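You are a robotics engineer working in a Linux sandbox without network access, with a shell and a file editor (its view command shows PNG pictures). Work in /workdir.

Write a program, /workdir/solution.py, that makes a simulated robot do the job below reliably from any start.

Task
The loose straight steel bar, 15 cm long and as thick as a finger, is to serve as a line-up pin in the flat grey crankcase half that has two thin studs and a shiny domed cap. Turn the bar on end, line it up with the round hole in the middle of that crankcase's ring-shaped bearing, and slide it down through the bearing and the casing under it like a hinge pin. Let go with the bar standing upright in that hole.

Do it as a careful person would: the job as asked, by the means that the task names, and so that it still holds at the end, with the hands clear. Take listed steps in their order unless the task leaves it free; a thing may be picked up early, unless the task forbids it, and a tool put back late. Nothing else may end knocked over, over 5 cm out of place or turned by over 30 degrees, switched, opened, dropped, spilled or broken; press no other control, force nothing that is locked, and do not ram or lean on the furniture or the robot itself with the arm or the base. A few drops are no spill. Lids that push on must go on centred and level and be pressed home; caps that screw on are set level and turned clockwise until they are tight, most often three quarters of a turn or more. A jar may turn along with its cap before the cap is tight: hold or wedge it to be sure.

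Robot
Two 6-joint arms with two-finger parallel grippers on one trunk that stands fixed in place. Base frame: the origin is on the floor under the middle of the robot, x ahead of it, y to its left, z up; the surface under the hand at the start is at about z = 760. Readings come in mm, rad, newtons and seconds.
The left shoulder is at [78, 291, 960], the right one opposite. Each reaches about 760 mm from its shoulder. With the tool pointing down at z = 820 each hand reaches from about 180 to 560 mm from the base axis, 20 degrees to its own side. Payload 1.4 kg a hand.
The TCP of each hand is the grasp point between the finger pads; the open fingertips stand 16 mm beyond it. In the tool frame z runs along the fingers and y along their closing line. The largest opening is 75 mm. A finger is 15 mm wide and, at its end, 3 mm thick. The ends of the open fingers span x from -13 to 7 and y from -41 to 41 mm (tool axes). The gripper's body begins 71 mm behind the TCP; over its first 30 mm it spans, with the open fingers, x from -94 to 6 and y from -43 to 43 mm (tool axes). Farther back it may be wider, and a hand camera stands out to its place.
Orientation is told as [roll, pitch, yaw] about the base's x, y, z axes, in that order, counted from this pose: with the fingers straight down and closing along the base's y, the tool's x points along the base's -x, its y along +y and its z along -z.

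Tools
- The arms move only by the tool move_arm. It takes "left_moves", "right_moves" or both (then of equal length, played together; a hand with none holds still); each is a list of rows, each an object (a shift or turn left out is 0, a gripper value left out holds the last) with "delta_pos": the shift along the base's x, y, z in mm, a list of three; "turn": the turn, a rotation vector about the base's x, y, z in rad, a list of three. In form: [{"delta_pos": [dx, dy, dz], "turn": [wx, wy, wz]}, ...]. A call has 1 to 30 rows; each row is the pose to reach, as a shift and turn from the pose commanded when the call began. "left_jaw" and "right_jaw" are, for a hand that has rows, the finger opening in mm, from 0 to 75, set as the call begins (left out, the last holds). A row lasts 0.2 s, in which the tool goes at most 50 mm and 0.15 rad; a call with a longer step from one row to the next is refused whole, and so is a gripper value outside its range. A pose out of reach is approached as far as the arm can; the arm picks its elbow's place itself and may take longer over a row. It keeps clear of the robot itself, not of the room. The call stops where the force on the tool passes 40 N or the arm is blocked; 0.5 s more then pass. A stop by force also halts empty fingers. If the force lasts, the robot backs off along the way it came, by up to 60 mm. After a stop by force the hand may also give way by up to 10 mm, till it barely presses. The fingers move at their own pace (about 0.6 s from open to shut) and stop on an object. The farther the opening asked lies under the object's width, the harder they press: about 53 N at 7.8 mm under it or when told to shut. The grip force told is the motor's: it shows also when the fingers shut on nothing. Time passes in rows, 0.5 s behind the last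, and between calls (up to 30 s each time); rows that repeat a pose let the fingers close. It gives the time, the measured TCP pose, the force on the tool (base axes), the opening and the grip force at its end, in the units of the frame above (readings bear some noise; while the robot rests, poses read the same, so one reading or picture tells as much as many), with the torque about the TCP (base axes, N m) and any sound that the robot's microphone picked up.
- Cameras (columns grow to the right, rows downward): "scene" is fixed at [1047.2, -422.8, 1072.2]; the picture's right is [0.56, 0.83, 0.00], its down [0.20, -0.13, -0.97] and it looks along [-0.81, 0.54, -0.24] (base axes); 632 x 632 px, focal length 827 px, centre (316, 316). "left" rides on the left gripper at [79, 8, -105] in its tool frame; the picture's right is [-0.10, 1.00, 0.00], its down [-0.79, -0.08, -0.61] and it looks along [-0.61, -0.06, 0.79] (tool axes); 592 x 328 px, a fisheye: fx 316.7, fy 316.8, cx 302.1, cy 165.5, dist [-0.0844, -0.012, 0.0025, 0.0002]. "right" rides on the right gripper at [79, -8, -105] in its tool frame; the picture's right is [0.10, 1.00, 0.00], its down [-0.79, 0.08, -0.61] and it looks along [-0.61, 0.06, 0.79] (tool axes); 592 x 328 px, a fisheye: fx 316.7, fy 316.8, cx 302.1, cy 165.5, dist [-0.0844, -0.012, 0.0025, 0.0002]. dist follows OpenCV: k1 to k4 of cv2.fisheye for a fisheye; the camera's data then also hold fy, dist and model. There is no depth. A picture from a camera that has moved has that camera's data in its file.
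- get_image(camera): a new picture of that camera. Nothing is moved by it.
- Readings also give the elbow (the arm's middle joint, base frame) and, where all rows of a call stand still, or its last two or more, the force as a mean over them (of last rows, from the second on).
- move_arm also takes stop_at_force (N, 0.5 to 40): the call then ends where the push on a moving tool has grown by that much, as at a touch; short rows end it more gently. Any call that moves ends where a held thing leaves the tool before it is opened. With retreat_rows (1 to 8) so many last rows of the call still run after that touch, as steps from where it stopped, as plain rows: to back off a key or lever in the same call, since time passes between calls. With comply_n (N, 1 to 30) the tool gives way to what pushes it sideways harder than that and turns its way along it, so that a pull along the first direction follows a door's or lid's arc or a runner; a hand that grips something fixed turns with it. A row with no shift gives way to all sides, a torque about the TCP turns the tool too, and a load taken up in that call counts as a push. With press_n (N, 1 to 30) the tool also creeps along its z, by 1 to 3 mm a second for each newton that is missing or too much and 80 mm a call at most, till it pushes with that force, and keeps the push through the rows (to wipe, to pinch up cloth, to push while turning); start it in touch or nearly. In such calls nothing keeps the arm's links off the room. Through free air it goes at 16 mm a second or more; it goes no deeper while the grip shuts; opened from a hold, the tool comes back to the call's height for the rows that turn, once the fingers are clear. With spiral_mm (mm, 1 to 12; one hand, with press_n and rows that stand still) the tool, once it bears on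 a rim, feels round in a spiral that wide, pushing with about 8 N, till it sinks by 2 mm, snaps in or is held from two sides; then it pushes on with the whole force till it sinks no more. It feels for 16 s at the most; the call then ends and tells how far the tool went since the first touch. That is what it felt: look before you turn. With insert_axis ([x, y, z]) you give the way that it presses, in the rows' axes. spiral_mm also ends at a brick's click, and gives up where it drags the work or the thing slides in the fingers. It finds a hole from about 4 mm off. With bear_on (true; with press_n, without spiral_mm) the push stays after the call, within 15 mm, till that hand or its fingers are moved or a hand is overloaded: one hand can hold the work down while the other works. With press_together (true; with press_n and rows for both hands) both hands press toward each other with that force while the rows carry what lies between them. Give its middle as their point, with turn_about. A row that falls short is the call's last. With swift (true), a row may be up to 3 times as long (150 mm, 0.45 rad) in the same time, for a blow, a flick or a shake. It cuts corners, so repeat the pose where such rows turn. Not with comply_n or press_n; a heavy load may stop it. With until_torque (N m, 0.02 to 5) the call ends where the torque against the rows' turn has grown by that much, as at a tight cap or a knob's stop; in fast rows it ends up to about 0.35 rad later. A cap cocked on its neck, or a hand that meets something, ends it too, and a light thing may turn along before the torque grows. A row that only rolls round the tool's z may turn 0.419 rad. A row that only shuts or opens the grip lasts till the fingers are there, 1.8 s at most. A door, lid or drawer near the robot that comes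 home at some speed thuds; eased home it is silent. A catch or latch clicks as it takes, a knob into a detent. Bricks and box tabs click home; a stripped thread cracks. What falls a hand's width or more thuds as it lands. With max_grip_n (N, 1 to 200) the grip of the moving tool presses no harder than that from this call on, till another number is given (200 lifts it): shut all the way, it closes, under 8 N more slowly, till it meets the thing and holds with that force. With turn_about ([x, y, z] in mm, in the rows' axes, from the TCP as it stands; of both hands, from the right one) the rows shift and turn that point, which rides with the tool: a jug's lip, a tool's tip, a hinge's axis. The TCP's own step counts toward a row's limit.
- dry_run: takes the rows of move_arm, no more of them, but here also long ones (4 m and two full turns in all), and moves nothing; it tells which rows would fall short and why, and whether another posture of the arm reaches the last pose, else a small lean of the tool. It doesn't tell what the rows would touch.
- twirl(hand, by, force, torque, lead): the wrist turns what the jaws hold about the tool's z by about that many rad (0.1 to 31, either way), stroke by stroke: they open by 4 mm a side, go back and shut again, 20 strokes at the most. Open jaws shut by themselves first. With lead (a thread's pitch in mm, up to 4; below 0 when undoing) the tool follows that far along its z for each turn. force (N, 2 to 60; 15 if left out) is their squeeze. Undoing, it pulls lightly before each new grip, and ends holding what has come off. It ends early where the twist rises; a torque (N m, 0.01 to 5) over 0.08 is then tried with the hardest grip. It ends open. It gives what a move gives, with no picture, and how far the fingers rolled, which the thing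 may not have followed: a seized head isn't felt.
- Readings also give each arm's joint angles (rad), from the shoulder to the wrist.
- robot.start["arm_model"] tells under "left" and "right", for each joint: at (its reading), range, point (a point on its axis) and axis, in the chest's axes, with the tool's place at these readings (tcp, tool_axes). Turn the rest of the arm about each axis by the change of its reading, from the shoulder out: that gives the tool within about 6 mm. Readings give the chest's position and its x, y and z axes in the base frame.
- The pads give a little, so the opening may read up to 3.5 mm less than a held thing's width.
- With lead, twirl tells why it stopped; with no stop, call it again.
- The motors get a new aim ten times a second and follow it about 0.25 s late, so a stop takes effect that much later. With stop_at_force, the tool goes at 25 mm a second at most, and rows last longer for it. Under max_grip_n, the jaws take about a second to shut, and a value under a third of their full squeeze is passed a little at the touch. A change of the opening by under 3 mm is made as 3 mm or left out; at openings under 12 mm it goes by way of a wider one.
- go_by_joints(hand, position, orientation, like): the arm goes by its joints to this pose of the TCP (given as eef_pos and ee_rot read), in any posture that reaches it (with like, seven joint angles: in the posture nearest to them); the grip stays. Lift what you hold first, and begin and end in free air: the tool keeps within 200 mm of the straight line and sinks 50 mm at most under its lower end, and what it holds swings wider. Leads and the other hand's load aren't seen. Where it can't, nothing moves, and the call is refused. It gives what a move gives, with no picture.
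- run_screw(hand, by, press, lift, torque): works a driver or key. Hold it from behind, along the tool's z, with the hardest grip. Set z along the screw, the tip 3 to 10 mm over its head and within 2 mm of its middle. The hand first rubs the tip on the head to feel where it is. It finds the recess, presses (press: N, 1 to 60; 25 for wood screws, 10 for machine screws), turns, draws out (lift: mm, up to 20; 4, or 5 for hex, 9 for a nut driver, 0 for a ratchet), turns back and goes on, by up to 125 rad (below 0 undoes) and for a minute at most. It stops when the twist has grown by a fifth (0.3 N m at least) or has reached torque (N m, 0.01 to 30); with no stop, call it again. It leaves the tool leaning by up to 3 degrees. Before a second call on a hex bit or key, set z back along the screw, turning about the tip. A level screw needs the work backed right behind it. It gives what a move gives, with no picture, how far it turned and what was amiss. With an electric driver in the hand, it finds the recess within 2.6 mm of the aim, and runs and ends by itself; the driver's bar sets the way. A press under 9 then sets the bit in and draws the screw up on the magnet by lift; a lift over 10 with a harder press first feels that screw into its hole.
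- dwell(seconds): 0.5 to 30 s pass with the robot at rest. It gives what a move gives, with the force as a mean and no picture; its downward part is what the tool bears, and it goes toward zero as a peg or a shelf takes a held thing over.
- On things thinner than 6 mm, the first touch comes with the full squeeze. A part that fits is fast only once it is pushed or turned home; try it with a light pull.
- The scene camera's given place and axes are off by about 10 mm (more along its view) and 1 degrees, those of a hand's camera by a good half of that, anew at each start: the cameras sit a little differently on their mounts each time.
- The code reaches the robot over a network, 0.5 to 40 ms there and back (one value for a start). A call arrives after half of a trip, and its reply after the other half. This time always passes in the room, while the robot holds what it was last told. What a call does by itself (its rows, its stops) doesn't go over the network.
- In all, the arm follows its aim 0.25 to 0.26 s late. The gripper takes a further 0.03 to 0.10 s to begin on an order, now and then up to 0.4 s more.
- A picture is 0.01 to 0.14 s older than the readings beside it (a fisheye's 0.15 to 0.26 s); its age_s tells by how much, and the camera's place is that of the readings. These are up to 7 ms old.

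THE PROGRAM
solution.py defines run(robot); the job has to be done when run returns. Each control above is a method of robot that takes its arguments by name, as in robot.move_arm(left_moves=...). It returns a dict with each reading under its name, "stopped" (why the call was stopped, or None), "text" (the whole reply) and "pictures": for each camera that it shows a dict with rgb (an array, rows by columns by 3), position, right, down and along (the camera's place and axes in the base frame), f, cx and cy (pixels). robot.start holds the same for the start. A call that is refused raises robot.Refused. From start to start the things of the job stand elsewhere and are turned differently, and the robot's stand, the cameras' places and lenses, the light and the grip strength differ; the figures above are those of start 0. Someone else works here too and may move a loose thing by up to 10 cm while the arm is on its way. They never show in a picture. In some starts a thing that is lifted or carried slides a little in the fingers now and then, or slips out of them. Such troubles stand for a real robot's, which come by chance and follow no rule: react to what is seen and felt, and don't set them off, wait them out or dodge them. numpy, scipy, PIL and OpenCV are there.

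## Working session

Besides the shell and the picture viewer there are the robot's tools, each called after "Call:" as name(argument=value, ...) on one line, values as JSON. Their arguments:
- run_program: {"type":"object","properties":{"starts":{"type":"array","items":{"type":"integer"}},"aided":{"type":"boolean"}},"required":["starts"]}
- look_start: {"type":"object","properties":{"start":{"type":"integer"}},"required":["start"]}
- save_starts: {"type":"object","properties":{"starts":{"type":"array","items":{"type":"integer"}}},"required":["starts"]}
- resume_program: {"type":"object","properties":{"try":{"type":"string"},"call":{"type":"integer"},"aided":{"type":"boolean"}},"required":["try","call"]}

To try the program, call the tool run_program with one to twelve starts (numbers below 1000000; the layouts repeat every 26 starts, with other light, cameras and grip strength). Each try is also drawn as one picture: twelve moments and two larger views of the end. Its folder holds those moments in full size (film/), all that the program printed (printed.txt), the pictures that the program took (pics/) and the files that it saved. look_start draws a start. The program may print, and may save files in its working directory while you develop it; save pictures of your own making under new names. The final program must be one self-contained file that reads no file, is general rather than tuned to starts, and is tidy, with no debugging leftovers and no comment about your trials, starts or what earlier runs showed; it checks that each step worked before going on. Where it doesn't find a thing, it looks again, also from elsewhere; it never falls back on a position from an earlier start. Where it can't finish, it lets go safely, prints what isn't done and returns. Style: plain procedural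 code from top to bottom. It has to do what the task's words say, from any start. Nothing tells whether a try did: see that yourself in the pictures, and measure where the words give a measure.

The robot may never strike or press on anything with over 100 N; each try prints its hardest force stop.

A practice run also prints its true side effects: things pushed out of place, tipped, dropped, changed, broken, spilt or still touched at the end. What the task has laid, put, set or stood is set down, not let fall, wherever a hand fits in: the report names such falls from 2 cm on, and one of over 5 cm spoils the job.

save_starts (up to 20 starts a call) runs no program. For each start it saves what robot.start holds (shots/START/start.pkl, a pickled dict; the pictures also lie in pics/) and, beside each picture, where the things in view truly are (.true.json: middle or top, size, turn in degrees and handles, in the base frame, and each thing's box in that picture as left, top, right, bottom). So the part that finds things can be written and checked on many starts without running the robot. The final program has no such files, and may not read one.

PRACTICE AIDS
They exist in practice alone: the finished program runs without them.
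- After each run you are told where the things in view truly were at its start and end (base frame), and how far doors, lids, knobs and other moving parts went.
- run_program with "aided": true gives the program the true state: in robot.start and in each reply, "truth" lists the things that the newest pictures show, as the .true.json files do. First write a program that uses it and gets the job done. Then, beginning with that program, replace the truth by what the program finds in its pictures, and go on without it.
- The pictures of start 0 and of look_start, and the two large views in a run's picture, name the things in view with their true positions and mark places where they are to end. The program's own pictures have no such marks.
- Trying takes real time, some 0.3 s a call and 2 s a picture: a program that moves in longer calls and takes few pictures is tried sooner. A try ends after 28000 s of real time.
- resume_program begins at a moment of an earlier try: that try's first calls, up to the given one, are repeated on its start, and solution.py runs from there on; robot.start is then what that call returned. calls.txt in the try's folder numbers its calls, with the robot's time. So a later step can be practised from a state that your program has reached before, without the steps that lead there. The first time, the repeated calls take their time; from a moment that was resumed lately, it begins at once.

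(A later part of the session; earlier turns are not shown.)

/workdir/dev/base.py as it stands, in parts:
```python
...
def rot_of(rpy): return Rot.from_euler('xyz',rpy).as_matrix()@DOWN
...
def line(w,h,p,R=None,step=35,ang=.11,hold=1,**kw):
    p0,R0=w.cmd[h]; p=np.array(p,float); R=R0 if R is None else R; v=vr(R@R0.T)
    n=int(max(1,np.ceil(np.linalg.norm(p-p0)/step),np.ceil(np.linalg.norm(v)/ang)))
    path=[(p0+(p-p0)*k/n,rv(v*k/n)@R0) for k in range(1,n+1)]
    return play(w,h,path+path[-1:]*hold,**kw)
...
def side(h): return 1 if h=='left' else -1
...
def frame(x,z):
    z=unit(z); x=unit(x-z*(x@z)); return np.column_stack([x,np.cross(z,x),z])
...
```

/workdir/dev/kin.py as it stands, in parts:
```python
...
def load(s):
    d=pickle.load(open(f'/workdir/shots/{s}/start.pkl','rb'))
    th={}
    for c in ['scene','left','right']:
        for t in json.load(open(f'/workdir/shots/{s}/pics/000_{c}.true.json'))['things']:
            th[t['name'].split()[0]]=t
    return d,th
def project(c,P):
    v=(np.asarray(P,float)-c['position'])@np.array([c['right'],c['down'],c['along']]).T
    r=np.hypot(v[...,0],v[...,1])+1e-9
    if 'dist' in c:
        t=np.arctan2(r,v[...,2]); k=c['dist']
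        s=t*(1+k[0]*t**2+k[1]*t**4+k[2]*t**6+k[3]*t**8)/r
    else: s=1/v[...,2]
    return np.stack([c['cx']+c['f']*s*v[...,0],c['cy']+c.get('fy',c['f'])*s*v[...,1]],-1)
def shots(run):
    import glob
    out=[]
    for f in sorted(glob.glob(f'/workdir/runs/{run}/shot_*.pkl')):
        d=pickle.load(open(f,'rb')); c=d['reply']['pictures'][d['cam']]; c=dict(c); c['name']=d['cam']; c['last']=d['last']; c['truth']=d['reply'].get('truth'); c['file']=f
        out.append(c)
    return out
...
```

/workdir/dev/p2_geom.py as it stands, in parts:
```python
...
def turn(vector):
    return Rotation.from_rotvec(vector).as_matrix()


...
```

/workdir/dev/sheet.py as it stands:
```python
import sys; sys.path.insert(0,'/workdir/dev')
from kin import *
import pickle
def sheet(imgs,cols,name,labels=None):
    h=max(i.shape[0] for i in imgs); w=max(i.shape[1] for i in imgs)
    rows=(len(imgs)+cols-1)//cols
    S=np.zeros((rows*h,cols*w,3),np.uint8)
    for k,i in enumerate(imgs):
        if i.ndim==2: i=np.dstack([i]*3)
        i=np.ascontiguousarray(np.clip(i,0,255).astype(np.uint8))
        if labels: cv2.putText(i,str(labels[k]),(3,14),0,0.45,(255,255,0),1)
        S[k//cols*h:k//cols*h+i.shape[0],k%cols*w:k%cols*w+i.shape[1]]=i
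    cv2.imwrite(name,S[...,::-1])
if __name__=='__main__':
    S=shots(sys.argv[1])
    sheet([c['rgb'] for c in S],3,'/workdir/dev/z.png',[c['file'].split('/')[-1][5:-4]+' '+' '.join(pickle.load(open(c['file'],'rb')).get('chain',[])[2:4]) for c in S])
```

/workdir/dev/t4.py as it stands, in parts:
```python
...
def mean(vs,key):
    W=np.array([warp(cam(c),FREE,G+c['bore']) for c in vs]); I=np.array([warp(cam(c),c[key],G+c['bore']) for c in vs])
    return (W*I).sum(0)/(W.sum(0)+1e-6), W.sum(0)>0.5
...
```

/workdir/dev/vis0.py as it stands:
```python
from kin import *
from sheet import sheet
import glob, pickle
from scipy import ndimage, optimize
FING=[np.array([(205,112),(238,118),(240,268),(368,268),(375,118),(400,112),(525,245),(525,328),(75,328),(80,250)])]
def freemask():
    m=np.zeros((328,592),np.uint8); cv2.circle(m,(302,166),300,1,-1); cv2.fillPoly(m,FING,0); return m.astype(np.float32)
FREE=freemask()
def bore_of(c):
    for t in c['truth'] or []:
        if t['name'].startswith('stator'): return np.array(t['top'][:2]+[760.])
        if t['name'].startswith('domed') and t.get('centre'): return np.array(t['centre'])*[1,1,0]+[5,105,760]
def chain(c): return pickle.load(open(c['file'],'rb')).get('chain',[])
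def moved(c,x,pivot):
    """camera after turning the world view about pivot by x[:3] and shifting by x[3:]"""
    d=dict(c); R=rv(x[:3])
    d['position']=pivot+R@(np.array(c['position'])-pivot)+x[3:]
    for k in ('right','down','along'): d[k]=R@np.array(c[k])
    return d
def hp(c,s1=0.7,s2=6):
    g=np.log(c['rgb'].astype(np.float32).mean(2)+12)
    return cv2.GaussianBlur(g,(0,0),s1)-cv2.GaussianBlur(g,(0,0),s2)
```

View /workdir/dev/z.png

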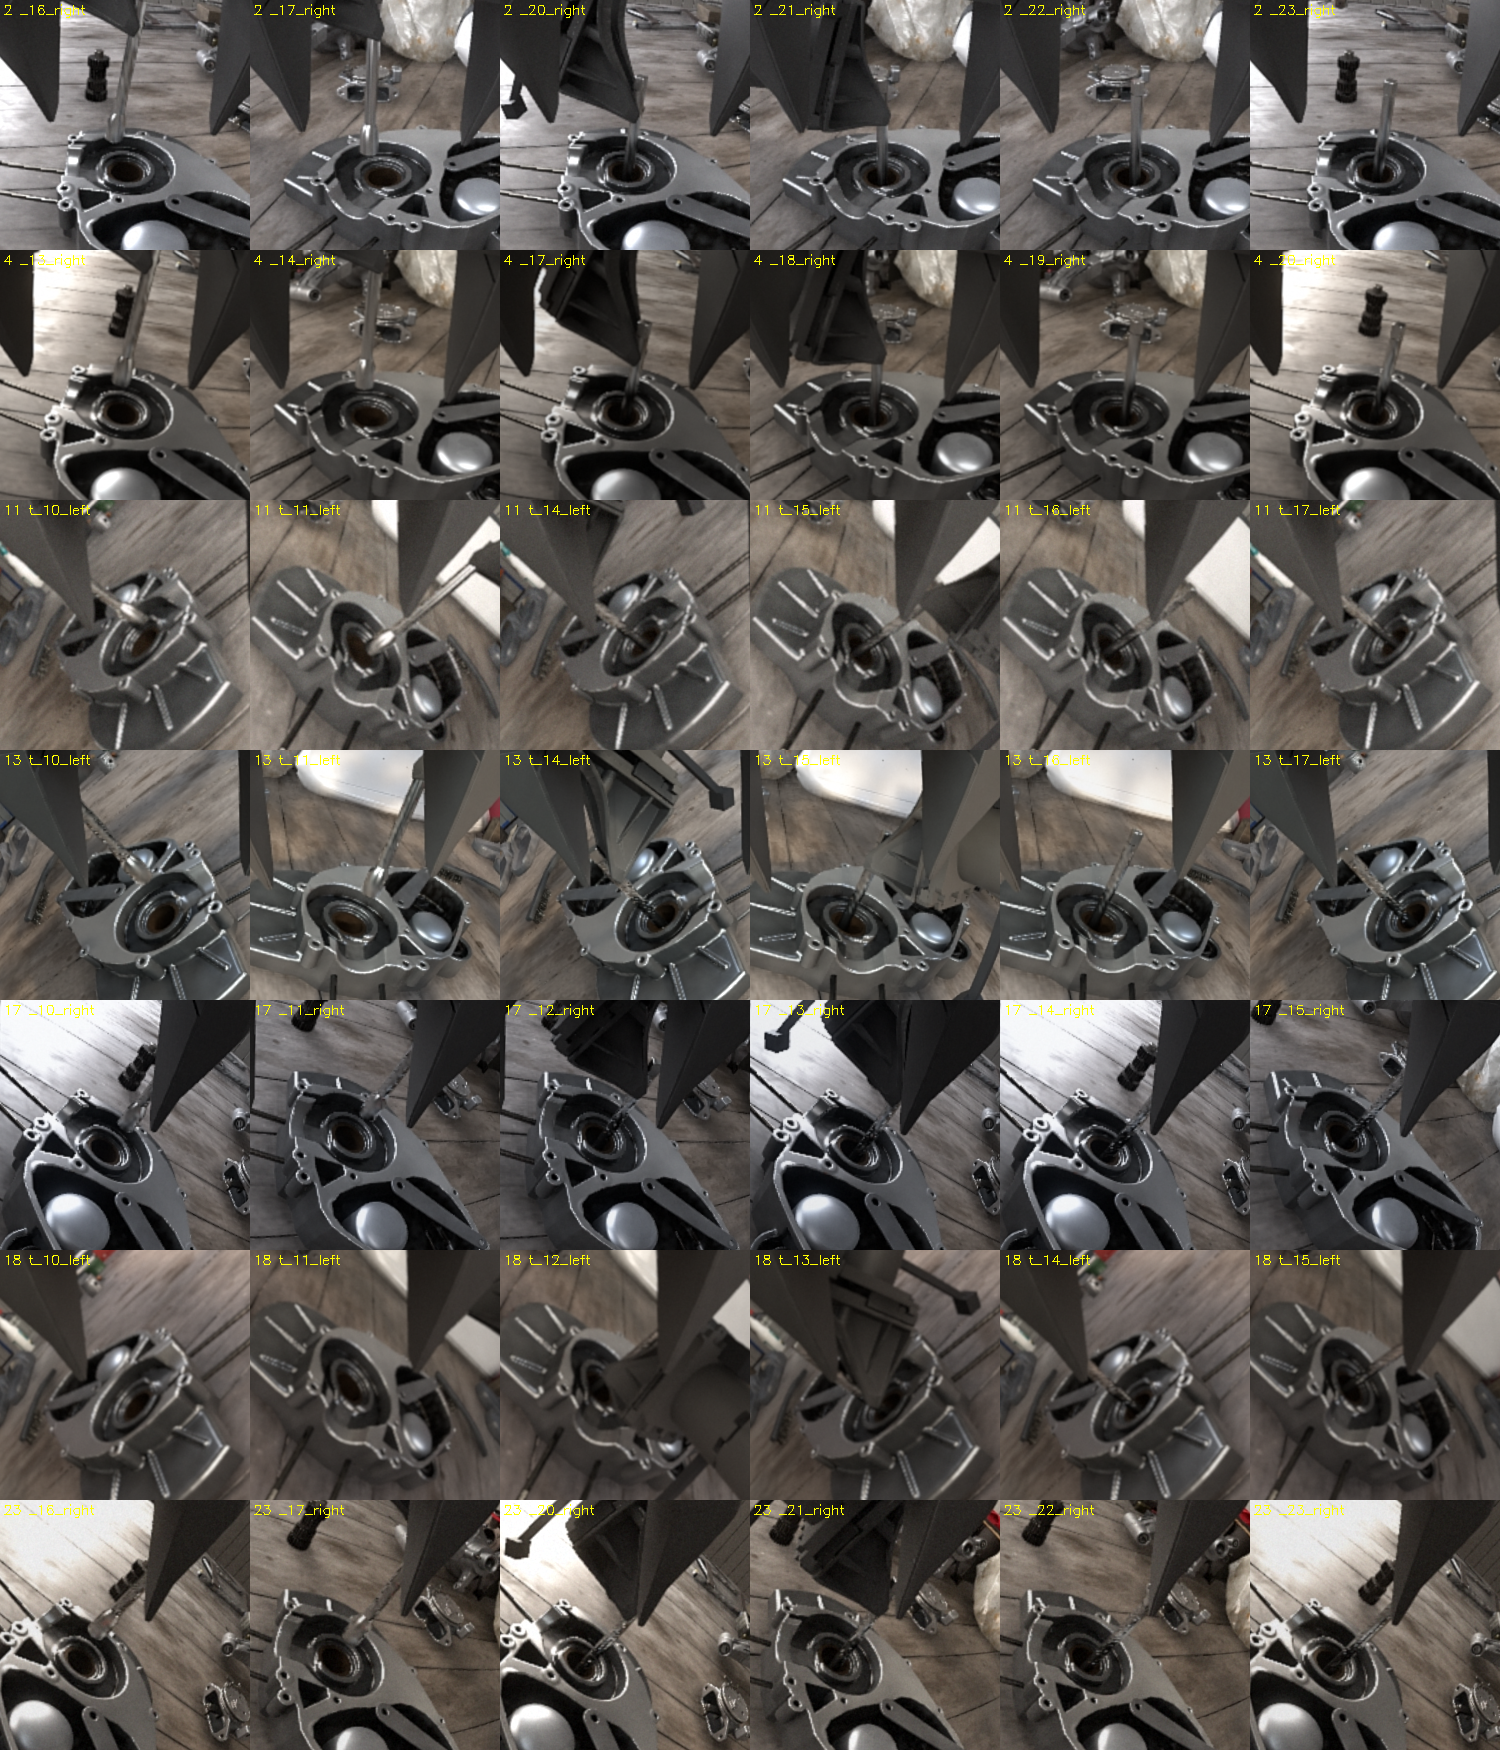

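```bash
cd /workdir/dev; cat > t11.py <<'E'
from vis0 import *
ims=[];lab=[]
for run in sorted(glob.glob('/workdir/runs/008*')):
    run=run.split('/')[-1]
    S=[c for c in shots(run) if 'find_bar' in chain(c) and c['name']!='scene']
    for c in S[:2]:
        t=[t for t in c['truth'] if t['name'].startswith('ext')]
        if not t: continue
        t=t[0]; a=np.radians(t['yaw']); u=np.array([np.cos(a),np.sin(a),0]); v=np.array([-u[1],u[0],0])
        U,V=np.meshgrid(np.arange(-115,115,.62),np.arange(-50,50,.62))
        uv=project(c,np.array(t['centre'])*[1,1,0]+[0,0,767.5]+U[...,None]*u+V[...,None]*v).astype(np.float32)
        ims.append(cv2.remap(c['rgb'],uv[...,0],uv[...,1],cv2.INTER_CUBIC)); lab.append(run[9:]+' '+c['file'][-13:-4])
sheet(ims,4,'z.png',lab)
E
python3 t11.py
```

```text
(no output)
```

View /workdir/dev/z.png

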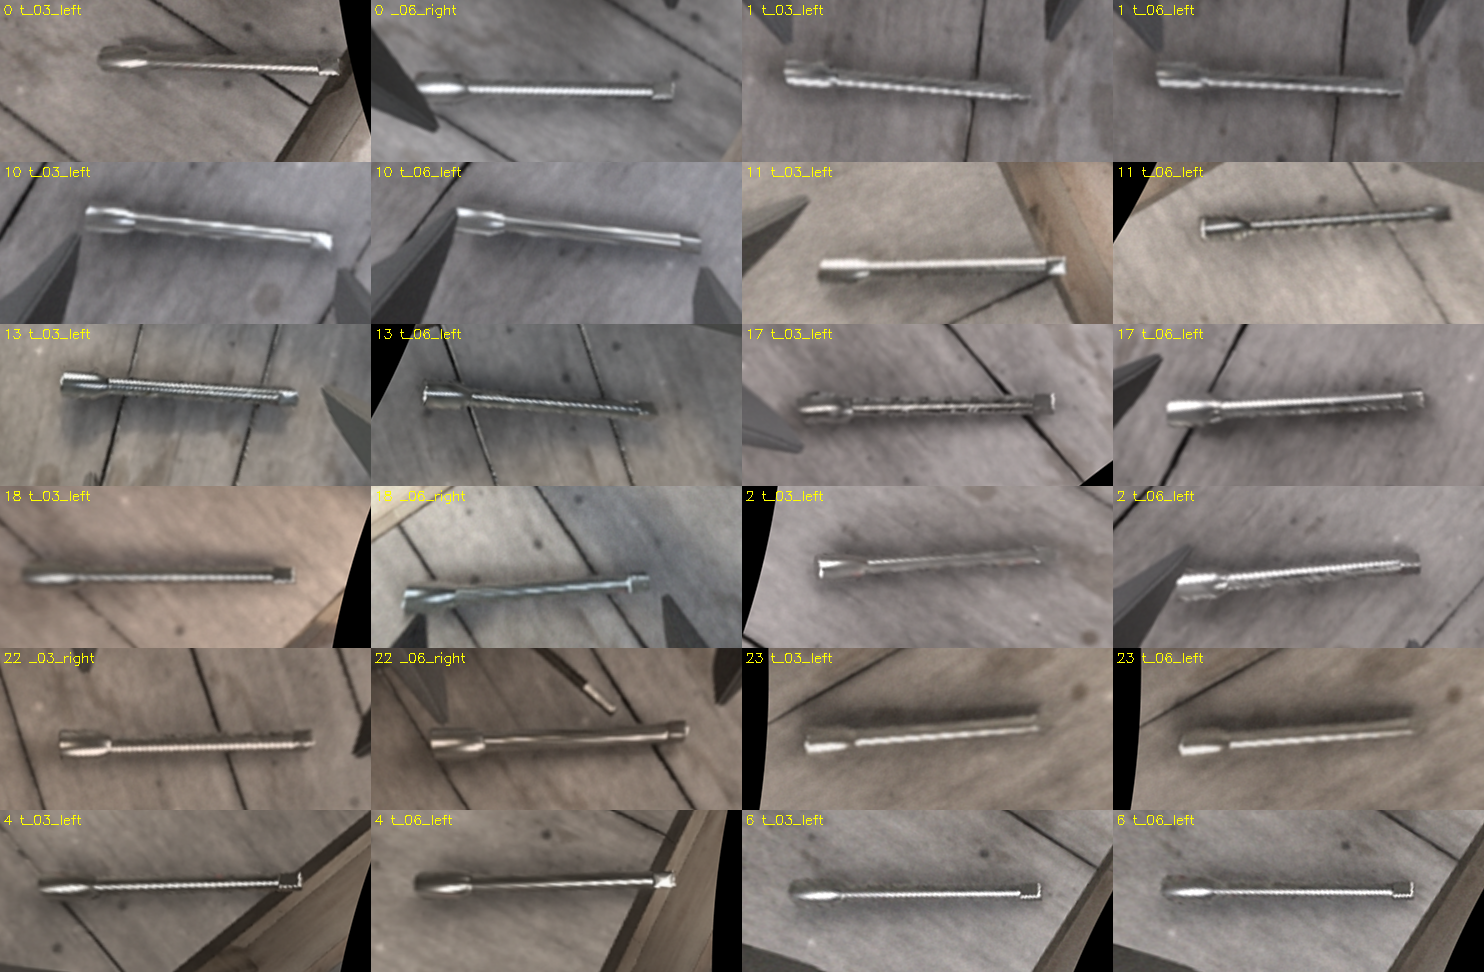

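```bash
cd /workdir/dev; cat > t12.py <<'E'
from vis0 import *
np.set_printoptions(precision=1,suppress=True,linewidth=150)
for run in sorted(glob.glob('/workdir/runs/008*')):
    run=run.split('/')[-1]; out=[]
    for c in shots(run):
        L=c['last']; t=[t for t in c['truth'] or [] if t['name'].startswith('ext')]
        for h in('left','right'):
            if t and 5<L[h+'_width']<21:
                R=rot_of(L[h+'_ee_rot']); d=(np.array(t[0]['centre'])-L[h+'_eef_pos'])
                out.append(f"{L['t']:.0f}s {d.round().astype(int).tolist()} y{t[0]['yaw']} t{t[0]['tilt']}")
    print(run[9:],' | '.join(out[::2]))
E
python3 t12.py; grep -n "" ../runs/008_start18/printed.txt | tail -45 | cut -c1-150
```

```text
0 61s [1, 2, -48] y47.0 t88 | 69s [3, 0, -50] y54.0 t88 | 75s [5, -3, -49] y70.0 t89 | 92s [6, -2, -48] y-179.0 t92
1 68s [11, -2, -50] y-45.0 t90 | 76s [9, -5, -52] y-45.0 t90 | 84s [12, -1, -53] y-65.0 t89 | 90s [8, -6, -52] y-61.0 t89 | 98s [12, 2, -52] y-70.0 t89 | 104s [8, -7, -52] y-38.0 t90 | 113s [11, 2, -54] y-61.0 t89
10 54s [24, -8, -55] y-159.0 t87 | 62s [22, -9, -56] y-160.0 t87 | 69s [25, -3, -59] y-154.0 t88 | 76s [24, -12, -56] y-176.0 t84 | 82s [29, -2, -55] y-166.0 t85 | 87s [21, -9, -59] y-155.0 t88 | 94s [28, 0, -58] y-156.0 t87
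11 92s [6, 5, -72] y9.0 t90 | 103s [9, 5, -73] y7.0 t90 | 113s [9, 6, -73] y15.0 t91 | 129s [12, 6, -72] y14.0 t90
13 81s [1, 2, -38] y-23.0 t90 | 90s [1, 5, -38] y-60.0 t91 | 98s [2, 5, -38] y-97.0 t91 | 111s [4, 4, -36] y-132.0 t92
17 81s [9, -4, -50] y149.0 t92 | 89s [10, -3, -52] y150.0 t93 | 101s [11, -5, -51] y145.0 t95
18 90s [15, -1, -10] y17.0 t84 | 101s [14, 1, -11] y19.0 t85 | 119s [14, 1, -9] y28.0 t88
2 118s [0, -4, -49] y-26.0 t88 | 126s [3, -3, -51] y-22.0 t88 | 134s [4, -3, -51] y-13.0 t88 | 151s [6, -4, -50] y99.0 t89
22 
23 116s [2, -11, -45] y75.0 t87 | 123s [3, -9, -48] y71.0 t87 | 128s [3, -11, -48] y89.0 t86 | 143s [5, -10, -46] y107.0 t86
4 82s [6, -4, -49] y109.0 t91 | 90s [6, -4, -50] y103.0 t91 | 98s [7, -4, -51] y109.0 t92 | 112s [8, -6, -49] y131.0 t94
6 101s [8, -1, -51] y-22.0 t89 | 109s [8, 0, -54] y-25.0 t89 | 114s [9, 0, -54] y-24.0 t89 | 120s [10, 0, -54] y98.0 t90 | 128s [10, 0, -54] y99.0 t90
55:  | 76.2 r 5 d[0.0, 0.0, 0.0] 0.0 p[460.3, -75.7, 778.7] F[-0.1, 0.0, 2.4] w10.3 58.3  
56:  | 77.9 r 6 d[0.0, 0.0, 50.0] 0.0 p[452.0, -78.5, 806.7] F[-0.7, -0.1, -2.8] w10.3 58.2  
57:  | 79.3 r 4 d[0.0, 0.0, 42.8] 0.0 p[454.0, -77.9, 849.8] F[-0.6, 1.0, -2.0] w10.3 57.9  
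58:  | 85.8 r 30 d[40.4, -92.3, 113.8] 111.8 p[493.2, -171.3, 961.5] F[4.2, 1.9, -1.3] w10.3 58.0  
59:  | 90.2 l 19 d[297.3, -354.7, -24.4] 46.2 p[588.6, -3.4, 929.8] F[-8.5, 3.2, -1.6] w75.0 0.1  
60:  # shot 8 left ['set_in_bore', 'run'] [([508.0, -172.0, 952.0], 17.0, 84, [876.0, 1027.0])]
61:  | 96.7 l 30 d[75.5, 49.1, -0.4] 141.3 p[660.9, 41.6, 916.2] F[8.2, -2.9, -0.1] w75.0 0.0  
62:  | 97.5 l 1 d[0.0, 0.0, 0.0] 0.0 p[660.9, 41.6, 916.2] F[7.6, -4.5, 0.5] w75.0 0.0  
63:  # shot 9 left ['set_in_bore', 'run'] [([508.0, -172.0, 952.0], 17.0, 84, [876.0, 1027.0])]
64:  | 101.0 r 15 d[201.2, 60.0, 0.0] 0.0 p[693.4, -112.2, 968.0] F[-7.8, -3.0, -0.7] w10.3 57.7  
65:  # shot 10 left ['measure_bar', 'set_in_bore'] [([707.0, -111.0, 957.0], 19.0, 85, [882.0, 1033.0])]
66:  | 107.6 l 30 d[-75.5, -49.1, 0.4] 141.3 p[586.1, -6.8, 917.1] F[5.6, -2.2, -1.0] w75.0 0.1  
67:  | 108.4 l 1 d[0.0, 0.0, 0.0] 0.0 p[586.1, -6.8, 917.1] F[6.8, -2.7, 0.1] w75.0 0.1  
68:  # shot 11 left ['measure_bar', 'set_in_bore'] [([707.0, -111.0, 957.0], 19.0, 85, [882.0, 1033.0])]
69:expected [[700.8, -109.9, 844.1], [703.8, -109.1, 994.0]]
70:over the bore: 4.7 mm off its middle, leaning 1.2 degrees
71:  | 109.8 r 4 d[-0.2, 3.9, -54.3] 1.2 p[694.7, -107.5, 917.6] F[3.6, 1.3, 1.4] w10.3 58.2  
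72:  | 110.8 r 2 d[-1.5, -0.8, -3.9] 0.3 p[692.8, -108.1, 911.9] F[0.5, -0.5, 0.9] w10.3 57.9  
73:  | 111.7 r 2 d[0.4, 0.1, -14.0] 0.0 p[693.8, -108.0, 899.9] F[-0.7, -0.9, 1.1] w10.3 57.9  
74:  | 112.7 r 2 d[-0.5, -0.1, -14.0] 0.0 p[693.5, -108.8, 887.4] F[1.8, 0.3, 2.0] w10.3 58.1  
75:  | 113.6 r 2 d[-0.4, 0.4, -14.0] 0.0 p[693.1, -108.3, 872.2] F[-0.2, -0.4, 0.0] w10.3 58.1  
76:  | 114.5 r 2 d[0.1, 0.1, -14.0] 0.0 p[692.9, -108.6, 856.9] F[-3.4, -1.0, 2.4] w10.3 58.1  
77:  | 115.3 r 1 d[0.2, 0.3, -4.0] 0.0 p[692.5, -108.4, 851.4] F[-3.5, -1.7, 2.0] w10.3 58.0  
78:  | 116.0 r 1 d[0.6, 0.2, -4.0] 0.0 p[692.4, -108.3, 846.3] F[-2.8, -1.0, 1.8] w10.3 57.7  
79:  | 116.8 r 1 d[0.7, 0.2, -4.0] 0.0 p[693.3, -108.0, 845.6] F[-3.8, -1.1, 1.7] w10.3 58.0  
80:  | 117.5 r 1 d[0.0, 0.0, -4.0] 0.0 p[694.4, -107.7, 845.2] F[-7.2, -1.8, 2.1] w10.3 57.8  
81:  | 118.2 r 1 d[0.0, 0.0, -4.0] 0.0 p[695.9, -107.3, 845.1] F[-5.7, -2.1, 3.1] w10.3 58.2  
82:  | 119.0 r 1 d[0.0, 0.0, -4.0] 0.0 p[697.6, -106.4, 844.3] F[-10.3, -3.5, 4.7] w10.3 57.9  
83:rest -0.8989093088611071
84:  # shot 12 left ['measure_bar', 'set_in_bore'] [([712.0, -105.0, 835.0], 28.0, 88, [760.0, 911.0])]
85:  | 125.5 l 30 d[75.5, 49.1, -0.4] 141.3 p[660.4, 41.9, 915.4] F[-1.0, -0.2, -1.1] w75.0 0.0  
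86:  | 126.3 l 1 d[0.0, 0.0, 0.0] 0.0 p[660.5, 41.9, 915.7] F[3.8, -1.6, 0.3] w75.0 0.1  
87:  # shot 13 left ['measure_bar', 'set_in_bore'] [([712.0, -105.0, 835.0], 28.0, 88, [760.0, 911.0])]
88:expected [[714.3, -104.5, 759.1], [709.3, -105.7, 909.0]]
89:  | 128.2 r 5 d[0.0, 0.0, 0.0] 0.0 p[697.6, -106.7, 842.1] F[-4.6, 0.1, 1.6] w54.8 0.1  
90:  | 130.2 r 7 d[-76.7, -22.9, 35.0] 0.0 p[619.1, -130.2, 862.4] F[4.6, 1.0, -2.2] w54.8 0.0  
91:  | 131.5 r 4 d[0.0, 0.0, 39.4] 0.0 p[616.8, -130.3, 898.9] F[-0.8, 0.0, -2.5] w54.8 0.1  
92:  | 135.7 r 18 d[-329.8, -221.6, 40.0] 76.0 p[289.4, -350.3, 948.7] F[-0.6, 1.6, -1.4] w74.8 0.0  
93:  # shot 14 left ['measure_bar', 'set_in_bore'] [([708.0, -107.0, 835.0], -159.0, 92, [759.0, 910.0])]
94:  | 142.2 l 30 d[-75.5, -49.1, 0.4] 141.3 p[586.0, -5.5, 914.0] F[7.8, -3.1, -1.1] w75.0 0.0  
95:  | 143.0 l 1 d[0.0, 0.0, 0.0] 0.0 p[586.0, -5.5, 914.0] F[8.0, -2.7, 0.3] w75.0 0.1  
96:  # shot 15 left ['measure_bar', 'set_in_bore'] [([708.0, -107.0, 835.0], -159.0, 92, [759.0, 910.0])]
97:expected [[707.0, -107.0, 760.0], [707.0, -107.0, 910.0]]
98:  | 147.4 l 19 d[-297.3, 354.7, 24.4] 46.2 p[292.1, 347.3, 950.5] F[1.4, -0.8, 0.9] w75.0 0.1  
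99:cpu 1
```

```bash
cd /workdir; for s in 18 11 13; do echo == $s; grep -n "" runs/008_start$s/printed.txt | grep -B14 -m1 "set_in_bore" | sed 's/F\[[^]]*\]//' | cut -c1-130 | grep -v "r 1 d"; grep "track_bar" runs/008_start$s/printed.txt; done; grep -n "" runs/008_start18/printed.txt | sed 's/F\[[^]]*\]//' | sed -n 8,40p | cut -c1-150
```

```text
== 18
46:  | 68.4 r 2 d[-1.8, 0.4, -4.8] 0.0 p[456.8, -78.2, 831.9]  w55.0 0.1  
47:  # shot 7 right ['true_bar', 'track_bar'] [([430.0, -37.0, 767.0], -57.0, 90, [756.0, 779.0])]
48:  | 69.6 r 3 d[-0.2, 0.3, -26.1] 0.8 p[456.2, -77.3, 807.2]  w55.0 0.0  
49:  | 70.5 r 2 d[0.2, -0.4, -14.0] 0.0 p[456.3, -77.7, 792.6]  w55.0 0.1  
55:  | 76.2 r 5 d[0.0, 0.0, 0.0] 0.0 p[460.3, -75.7, 778.7]  w10.3 58.3  
56:  | 77.9 r 6 d[0.0, 0.0, 50.0] 0.0 p[452.0, -78.5, 806.7]  w10.3 58.2  
57:  | 79.3 r 4 d[0.0, 0.0, 42.8] 0.0 p[454.0, -77.9, 849.8]  w10.3 57.9  
58:  | 85.8 r 30 d[40.4, -92.3, 113.8] 111.8 p[493.2, -171.3, 961.5]  w10.3 58.0  
59:  | 90.2 l 19 d[297.3, -354.7, -24.4] 46.2 p[588.6, -3.4, 929.8]  w75.0 0.1  
60:  # shot 8 left ['set_in_bore', 'run'] [([508.0, -172.0, 952.0], 17.0, 84, [876.0, 1027.0])]
  # shot 4 right ['true_bar', 'track_bar'] [([428.0, 59.0, 769.0], 134.0, 0, [760.0, 779.0])]
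  # shot 7 right ['true_bar', 'track_bar'] [([430.0, -37.0, 767.0], -57.0, 90, [756.0, 779.0])]
== 11
47:  # shot 7 right ['true_bar', 'track_bar'] [([412.0, 48.0, 767.0], -61.0, 90, [756.0, 779.0])]
48:  | 70.4 r 3 d[0.2, -0.3, -25.2] 1.1 p[434.6, 5.8, 806.2]  w55.1 0.2  
49:  | 71.3 r 2 d[0.6, -0.3, -14.0] 0.0 p[435.8, 6.0, 793.7]  w55.1 0.1  
55:  | 76.9 r 5 d[0.0, 0.0, 0.0] 0.0 p[438.4, 8.0, 779.7]  w10.2 55.5  
56:  | 78.7 r 6 d[0.0, 0.0, 50.0] 0.0 p[427.3, -0.3, 802.8]  w10.2 54.4  
57:  | 80.0 r 4 d[0.0, 0.0, 44.7] 0.0 p[429.4, -0.2, 846.8]  w10.2 55.0  
58:  | 86.6 r 30 d[64.0, -173.4, 113.8] 114.1 p[491.6, -168.1, 962.5]  w10.2 55.1  
59:  | 87.5 r 2 d[0.0, 0.0, 0.0] 0.0 p[491.6, -168.0, 962.5]  w10.2 55.0  
60:  | 91.8 l 19 d[297.3, -354.7, -24.2] 46.2 p[587.5, -1.8, 929.5]  w74.9 0.0  
61:  # shot 8 left ['set_in_bore', 'run'] [([498.0, -163.0, 891.0], 9.0, 90, [815.0, 966.0])]
  # shot 4 right ['true_bar', 'track_bar'] [([405.0, 46.0, 769.0], -156.0, 4, [759.0, 779.0])]
  # shot 7 right ['true_bar', 'track_bar'] [([412.0, 48.0, 767.0], -61.0, 90, [756.0, 779.0])]
== 13
48:  # shot 7 right ['true_bar', 'track_bar'] [([366.0, 19.0, 769.0], -66.0, 40, [756.0, 783.0])]
49:  | 59.9 r 3 d[-1.2, 0.3, -26.3] 0.7 p[386.4, -25.7, 806.2]  w55.1 0.2  
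50:  | 60.8 r 2 d[-0.3, 0.1, -14.0] 0.0 p[387.4, -25.2, 792.6]  w55.1 0.0  
56:  | 66.3 r 5 d[0.0, 0.0, 0.0] 0.0 p[378.2, -27.0, 777.7]  w10.2 58.1  
57:  | 68.0 r 6 d[0.0, 0.0, 50.0] 0.0 p[378.5, -29.7, 806.2]  w10.2 57.9  
58:  | 69.4 r 4 d[0.0, 0.0, 42.3] 0.0 p[380.9, -28.3, 849.1]  w10.2 58.4  
59:  | 75.9 r 30 d[68.0, -112.1, 111.2] 117.2 p[446.8, -137.1, 959.4]  w10.2 57.9  
60:  | 77.0 r 3 d[1.5, -2.5, 2.5] 2.6 p[448.9, -140.0, 960.5]  w10.2 58.3  
61:  | 81.0 l 17 d[254.2, -323.9, -4.6] 34.3 p[546.8, 28.5, 951.8]  w74.9 0.1  
62:  # shot 8 left ['set_in_bore', 'run'] [([450.0, -138.0, 923.0], -23.0, 90, [847.0, 998.0])]
  # shot 4 left ['true_bar', 'track_bar'] [([429.0, 29.0, 769.0], -100.0, 0, [760.0, 779.0])]
  # shot 7 right ['true_bar', 'track_bar'] [([366.0, 19.0, 769.0], -66.0, 40, [756.0, 783.0])]
8:namespace(hand='right', station=120.0, facing=1, slant=np.float64(0.24434609527920614), tip=0.12, merit=np.float64(0.018346801606230097))
9:namespace(hand='right', station=66.0, facing=1, slant=0, tip=0.15, merit=0.105) [[379.5    44.952 767.5  ]
10: [454.5   -84.952 767.5  ]]
11:  | 15.8 l 13 d[-94.9, 263.1, 38.3] 39.1 p[292.2, 350.4, 948.9]  w75.0 0.0  
12:  | 22.2 r 29 d[143.1, 401.4, -56.6] 145.6 p[434.2, 50.3, 896.8]  w55.0 0.1  
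13:  | 23.7 r 5 d[0.0, -0.0, -60.0] 0.0 p[435.9, 52.6, 841.1]  w55.0 0.1  
14:  | 24.7 r 2 d[-2.8, -1.2, -7.7] 0.0 p[433.2, 50.0, 829.1]  w55.0 0.0  
15:  # shot 4 right ['true_bar', 'track_bar'] [([428.0, 59.0, 769.0], 134.0, 0, [760.0, 779.0])]
16:  | 25.8 r 3 d[-0.1, 1.4, -22.7] 0.4 p[434.1, 52.6, 811.4]  w55.0 0.1  
17:  | 26.8 r 2 d[-1.0, -1.2, -5.0] 0.0 p[431.9, 50.7, 803.8]  w55.0 0.1  
18:  | 27.7 r 2 d[1.2, 0.7, 2.6] 0.0 p[431.6, 50.0, 803.9]  w55.0 0.1  
19:  | 28.6 r 2 d[0.9, 0.8, -14.0] 0.0 p[432.8, 51.3, 793.0]  w55.0 0.1  
20:  | 29.4 r 1 d[0.2, 0.1, -4.6] 0.0 p[433.5, 52.6, 790.6]  w55.0 0.1  
21:  | 30.1 r 1 d[-0.3, -0.7, -4.0] 0.0 p[433.3, 52.0, 785.1]  w55.0 0.1  
22:  | 30.9 r 1 d[-0.1, -0.4, -4.0] 0.0 p[433.3, 51.6, 781.8]  w55.0 0.0  
23:  | 31.6 r 1 d[-0.1, -0.1, -4.0] 0.0 p[433.4, 51.7, 780.9]  w55.0 0.0  
24:  | 32.3 r 1 d[0.0, 0.0, -4.0] 0.0 p[433.5, 51.4, 780.5]  w55.0 0.0  
25:  | 34.2 r 5 d[0.0, 0.0, 0.0] 0.0 p[431.6, 49.7, 778.4]  w10.1 57.5  
26:  | 36.0 r 6 d[0.0, 0.0, 50.0] 0.0 p[427.6, 46.0, 802.6]  w10.1 58.0  
27:  | 38.1 r 8 d[-16.8, -62.1, 0.5] 22.7 p[414.7, -9.1, 816.9]  w10.1 58.7  
28:  | 44.7 r 30 d[0.0, 0.0, 0.0] 160.5 p[411.7, -11.8, 807.5]  w10.1 57.9  
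29:  | 46.6 r 7 d[0.0, 0.0, 0.0] 18.6 p[412.1, -12.3, 807.9]  w10.1 57.8  
30:  | 47.6 r 2 d[1.1, 0.5, -14.0] 0.0 p[416.1, -9.7, 802.7]  w10.1 58.0  
31:  | 48.5 r 2 d[0.0, 0.0, -14.0] 0.0 p[416.7, -9.0, 793.3]  w10.1 58.0  
32:  | 49.2 r 1 d[-1.7, -1.4, -4.9] 0.0 p[413.7, -11.5, 785.6]  w10.1 57.7  
33:  | 50.0 r 1 d[0.1, 0.1, -4.0] 0.0 p[415.1, -10.4, 784.0]  w10.1 58.3  
34:  | 50.7 r 1 d[-0.7, -0.6, -4.0] 0.0 p[414.4, -10.8, 779.2]  w10.1 57.9  
35:  | 51.4 r 1 d[-0.3, -0.4, -4.0] 0.0 p[414.6, -10.8, 778.7]  w10.1 58.2  
36:  | 52.2 r 1 d[0.0, 0.0, -4.0] 0.0 p[414.6, -10.3, 778.2]  w10.1 58.2  
37:  | 54.1 r 5 d[0.0, 0.0, 0.0] 0.0 p[408.4, -14.3, 779.6]  w39.8 0.0  
38:  | 55.5 r 4 d[0.0, 0.0, 60.0] 0.0 p[410.1, -12.8, 820.0]  w40.1 0.2  
39:  # shot 5 scene ['true_bar', 'find_bar'] [([430.0, -37.0, 767.0], -57.0, 90, [756.0, 779.0])]
40:  | 57.0 r 5 d[0.0, 0.0, 62.5] 1.1 p[419.2, -6.7, 883.0]  w40.1 0.1  
```

```bash
cd /workdir/dev; cat > p1_head.py <<'E'
"""Stand the loose steel bar upright in the bearing bore of the crankcase half.

One hand takes the bar near its thin end, turns it head down and lowers it through
the bore until its flat head rests on the bench. The other hand's camera measures
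the bar against the crankcase, since the arms' own readings are too coarse for that.
Lengths are in mm and angles in rad, in the base frame.
"""
from itertools import product
from types import SimpleNamespace

import cv2
import numpy as np
from scipy import ndimage, optimize
from scipy.spatial.transform import Rotation

HANDS = ("left", "right")
SIDE = {"left": 1, "right": -1}
OTHER = {"left": "right", "right": "left"}
UP = np.array([0.0, 0.0, 1.0])
TOOL_DOWN = np.diag([-1.0, 1.0, -1.0])
BENCH = 760.0

# The arms: first axis, link lengths and the TCP as seen from the wrist centre.
ARM_BASE = {hand: np.array([60.0, 300.0 * SIDE[hand], 960.0]) for hand in HANDS}
SHOULDER, UPPER_ARM, FOREARM, FOREARM_KINK, WRIST_LINK = 20.0, 264.0, 252.3, 0.2402, 74.1
WRIST_TO_TCP = np.array([44.5, 0.0, 166.3])

# The bar, measured from the flat face of its head.
BAR_LENGTH, BAR_BALANCE, BAR_GRIP = 150.0, 66.0, 120.0
BAR_AXIS = BENCH + 7.5
GRIP_DEPTH = 11.0

# The crankcase from above, about the middle of its bore: the flat top face and what is sunk into it.
CASE_TOP, BORE_MOUTH = BENCH + 58, BENCH + 43
CASE_FACE = [(-34, 57), (-10, 56), (12.5, 53), (25, 49), (44, 40), (60, 30), (73, 15), (87.5, -10), (91, -24),
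             (105, -80), (109, -100), (114.5, -142), (108, -170), (101, -179), (84, -189), (60, -196),
             (42, -195), (26, -189), (-61, -98), (-66, -81), (-64, -59), (-74, -46), (-71, -12.5), (-49, -18),
             (-30, -10), (-27, 42.5), (-45, 42)]
CASE_POCKETS = [[(12.5, -62), (50, -59), (65, -62.5), (81, -74), (92.5, -90), (100, -110), (103, -134),
                 (100, -161), (92.5, -171), (76, -181), (59, -188), (42.5, -189), (30, -184), (-49.5, -102.5),
                 (-55, -90), (-54, -78), (-47.5, -71), (-29, -65), (-7.5, -62)],
                [(-32, -42), (-32.5, -50), (-58, -62), (-57, -34)]]
CASE_RECESS, CASE_DOME = (-1.5, -0.3, 49.3), (-10, -105, 29)
CASE_STRAP = [(25.5, -69), (106, -149.5)]
CASE_BOLTS = [(33.4, 48.7), (-47.3, 50.2), (-24.6, -53.7), (-69.4, -31.7), (-71.6, -52.2), (91.6, -17.2),
              (103.6, -85.8), (25.5, -67.7), (36.8, -194), (1, -168.7)]
CASE_MIDDLE = np.array([20.0, -65.0, 0.0])
# Its outline near the bench, and the two studs that stand out of its side.
CASE_HULL = [(-45, 75), (-35, 112), (30, 114), (80, 90), (108, 35), (124, -165), (100, -182), (35, -202),
             (-45, -155), (-80, -60), (-76, -15)]
CASE_STUDS, STUD_TOP = [[(-62, 27), (-153, 54)], [(-75, -17), (-173, 12)]], BENCH + 35
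E
cat > p2b_see.py <<'E'


# ---------------------------------------------------------------- pictures

def project(camera, points):
    """The pixels, as column and row, at which a camera sees these points."""
    seen = (points - camera.position) @ camera.axes
    off_axis = np.hypot(seen[..., 0], seen[..., 1]) + 1e-9
    if camera.dist is None:
        scale = 1 / np.maximum(seen[..., 2], 1)
    else:
        angle = np.minimum(np.arctan2(off_axis, seen[..., 2]), 1.3)
        scale = angle * np.polyval([*camera.dist[::-1], 1], angle**2) / off_axis
    return (camera.centre + camera.focal * scale[..., None] * seen[..., :2]).astype(np.float32)


def sample(image, pixels):
    pixels = pixels if pixels.ndim == 3 else pixels[None]
    return cv2.remap(image, pixels, None, cv2.INTER_LINEAR)


def blur(image, sigma, sigma_y=None):
    return cv2.GaussianBlur(image, (0, 0), sigma, sigmaY=sigma_y or sigma)


def blur_within(image, mask, sigma):
    return blur(image * mask, sigma) / (blur(mask, sigma) + 1e-6)


def grid(middle, first, second, half_sizes, pitch):
    """Points of a plane as a picture: its rows run along `first` and its columns along `second`."""
    a, b = (np.arange(-round(half / pitch), round(half / pitch) + 1) * pitch for half in half_sizes)
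    return middle + a[:, None, None] * first + b[None, :, None] * second


def moved(camera, spin, by=0.0, pivot=None):
    """The camera turned about a point, or about itself, and then shifted."""
    pivot = camera.position if pivot is None else pivot
    changes = {"position": pivot + turn(spin) @ (camera.position - pivot) + by, "axes": turn(spin) @ camera.axes}
    return SimpleNamespace(**{**vars(camera), **changes})


def read_camera(picture):
    axes = np.column_stack([picture["right"], picture["down"], picture["along"]])
    shade = np.log(picture["rgb"].astype(np.float32).mean(2) + 12)
    return SimpleNamespace(position=np.array(picture["position"], float), axes=Rotation.from_matrix(axes).as_matrix(),
                           focal=np.array([picture["f"], picture.get("fy", picture["f"])]), dist=picture.get("dist"),
                           centre=np.array([picture["cx"], picture["cy"]]), shade=shade, free=np.ones_like(shade))


def free_pixels(lens, opening):
    """Where a hand's camera, given in tool axes, sees past its own gripper and within its lens."""
    free = np.zeros(lens.shade.shape, np.uint8)
    cv2.circle(free, lens.centre.astype(int), int(0.98 * lens.focal[0]), 1, -1)
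    finger = np.array([[7, 0, 16], [7, 3, 16], [7, 33, -60], [7, 33, -75], [-50, 0, -62], [-13, 0, 16]]) + [0, opening / 2, 0]
    body = np.array([[7, -45, -60], [7, 45, -60], [7, 45, -95], [7, -45, -95]])
    for part in (finger, finger * [1, -1, 1], body):
        cv2.fillConvexPoly(free, cv2.convexHull(project(lens, part).astype(np.int32)), 0)
    return (ndimage.distance_transform_edt(free) > 12).astype(np.float32)


# ---------------------------------------------------------------- seeing the crankcase

def draw_case(pitch, detail):
    """The crankcase's top as points about its bore, their light and dark pattern, and which of them count."""
    fine = 4 / pitch
    points = grid(CASE_MIDDLE + (CASE_TOP - BENCH) * UP, [1, 0, 0], [0, 1, 0], (140, 140), pitch)
    pattern = np.zeros((points.shape[0] * 4, points.shape[1] * 4), np.float32)

    def pixels(places):
        return np.round((np.array(places)[..., 1::-1] - points[0, 0, 1::-1]) * fine + 1.5).astype(np.int32)

    cv2.fillPoly(pattern, [pixels(CASE_FACE)], 1)
    for bolt in CASE_BOLTS:
        cv2.circle(pattern, pixels(bolt), round(6.5 * fine), 1, -1)
    cv2.fillPoly(pattern, [pixels(pocket) for pocket in CASE_POCKETS], -1)
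    cv2.circle(pattern, pixels(CASE_RECESS), round(CASE_RECESS[2] * fine), -0.6, -1)
    cv2.circle(pattern, pixels(CASE_RECESS), round(41 * fine), 0, -1)
    cv2.circle(pattern, pixels(CASE_DOME), round(CASE_DOME[2] * fine), 0, -1)
    cv2.line(pattern, *pixels(CASE_STRAP), 0.5, round(22 * fine))
    for bolt in CASE_BOLTS:
        cv2.circle(pattern, pixels(bolt), round(2.6 * fine), -1, -1)
    known = cv2.resize((pattern != 0).astype(np.float32), points.shape[:2], interpolation=cv2.INTER_AREA)
    pattern = cv2.resize(pattern, points.shape[:2], interpolation=cv2.INTER_AREA)
    return points, (blur(pattern, detail / pitch) - blur(pattern, 6 * detail / pitch)) * known, known > 0.6


def relief(camera, detail):
    """A picture's light and dark at one scale, given in pixels."""
    return (blur_within(camera.shade, camera.free, detail) - blur_within(camera.shade, camera.free, 6 * detail)) * camera.free


def in_base(case, points):
    return case.bore + points @ turn(case.yaw * UP).T


def fit_camera(camera, case):
    """Move the camera until the crankcase looks as it should. Gives that camera and how well it fits."""
    pivot = in_base(case, CASE_MIDDLE) + (CASE_TOP - BENCH) * UP
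    zoom = camera.focal[0] / np.linalg.norm(pivot - camera.position)
    for pitch, detail in ((4, 2.4), (2, 1.0)):
        points, pattern, known = draw_case(pitch, detail)
        points, pattern = in_base(case, points[known]), pattern[known]
        seen = sample(camera.free, project(camera, points))[0] > 0.9
        if seen.mean() < 0.4:
            return camera, 0.0
        points, pattern = points[seen], (pattern[seen] - pattern[seen].mean()) / pattern[seen].std()
        image = relief(camera, 0.75 * detail * zoom)

        def misfit(change):
            pixels = project(moved(camera, change[:3] / 200, change[3:], pivot), points)
            shades = ndimage.map_coordinates(image, pixels.T[::-1], order=1)
            return np.r_[(shades - shades.mean()) / (shades.std() + 1e-6) - pattern, change / 8]

        fit = optimize.least_squares(misfit, np.full(6, 1.0) * 0, loss="soft_l1", max_nfev=20,
                                     jac=lambda change: optimize.approx_fprime(change, misfit, 0.2))
        camera = moved(camera, fit.x[:3] / 200, fit.x[3:], pivot)
    return camera, 1 - np.mean(fit.fun[:-6] ** 2) / 2


def search_case(camera, middle, radius, yaws):
    """Search round a place for the crankcase, allowing for the camera's tilt being off.

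    Gives the levelled camera and the crankcase's bore and yaw as seen from there, or None.
    """
    pitch = 3.5
    points, pattern, _ = draw_case(pitch, 3.0)
    centre = (np.array(pattern.shape) - 1) / 2
    patterns = [cv2.warpAffine(pattern, cv2.getRotationMatrix2D(centre, np.degrees(yaw), 1), pattern.shape) for yaw in yaws]
    plane = grid(middle * [1, 1, 0] + CASE_TOP * UP, [1, 0, 0], [0, 1, 0], (radius + 140, radius + 140), pitch)
    zoom = camera.focal[0] / np.linalg.norm(middle - camera.position)
    image = np.tanh(relief(camera, 2.2 * zoom) / 0.3)
    guesses = []
    for tilt in product((-0.075, -0.025, 0.025, 0.075), repeat=2):
        tilted = moved(camera, np.r_[tilt, 0])
        view = sample(image, project(tilted, plane))
        scores = np.array([cv2.matchTemplate(view, each, cv2.TM_CCORR) for each in patterns])
        k, row, column = np.unravel_index(scores.argmax(), scores.shape)
        place = plane[row + int(centre[0]), column + int(centre[1])] * [1, 1, 0] + BENCH * UP
        guesses.append((scores.max(), tilted, SimpleNamespace(bore=place - turn(yaws[k] * UP) @ CASE_MIDDLE, yaw=yaws[k])))
    fits = [(*fit_camera(tilted, case), case) for _, tilted, case in sorted(guesses, key=lambda guess: -guess[0])[:2]]
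    return max(fits, key=lambda fit: fit[1])
E
cat > lib.py <<'E'
import sys; sys.path.insert(0,'/workdir/dev')
import kin, pickle, glob, time
from sheet import sheet
for f in ('p1_head','p2_geom','p2b_see','p2c_bar'):
    try: exec(compile(open(f'/workdir/dev/{f}.py').read(),f,'exec'))
    except FileNotFoundError: pass
np.set_printoptions(precision=1,suppress=True,linewidth=170)
def chain(c): return pickle.load(open(c['file'],'rb')).get('chain',[])
def thing(c,name):
    for t in c['truth'] or []:
        if t['name'].startswith(name): return t
def bore_of(c):
    t=thing(c,'stator')
    if t: return np.array(t['top'][:2]+[760.])
    t=thing(c,'domed')
    if t: return np.array(t['centre'])*[1,1,0]+[5,105,760]
def cam_of(c,last=None):
    cam=read_camera(c); h=c['name']; L=last or c['last']
    if h!='scene':
        p=np.array(L[h+'_eef_pos']); R=kin.rot_of(L[h+'_ee_rot'])
        lens=SimpleNamespace(**{**vars(cam),'position':R.T@(cam.position-p),'axes':R.T@cam.axes})
        cam.free=free_pixels(lens,L[h+'_width'])
    cam.rgb=c['rgb']
    return cam
E
cat > t13.py <<'E'
from lib import *
ims=[]
for run,i in (('008_start0',0),('008_start0',2),('008_start0',6),('008_start4',3),('008_start4',2),('008_start11',6)):
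    c=kin.shots(run)[i]; cam=cam_of(c); im=c['rgb'].copy(); im[cv2.Canny((cam.free*255).astype(np.uint8),50,100)>0]=(255,0,0); ims.append(im)
for r in ('005_start3','006_start3','007_start3'):
    for c in kin.shots(r):
        if c['name']!='scene' and c['last'][c['name']+'_width']<20 and len(ims)<8:
            cam=cam_of(c); im=c['rgb'].copy(); im[cv2.Canny((cam.free*255).astype(np.uint8),50,100)>0]=(255,0,0); ims.append(im)
p,pat,k=draw_case(1,1.0); ims.append((pat[::-1,::-1]*100+128))
sheet(ims,3,'z.png')
E
python3 t13.py
```

```text
(no output)
```

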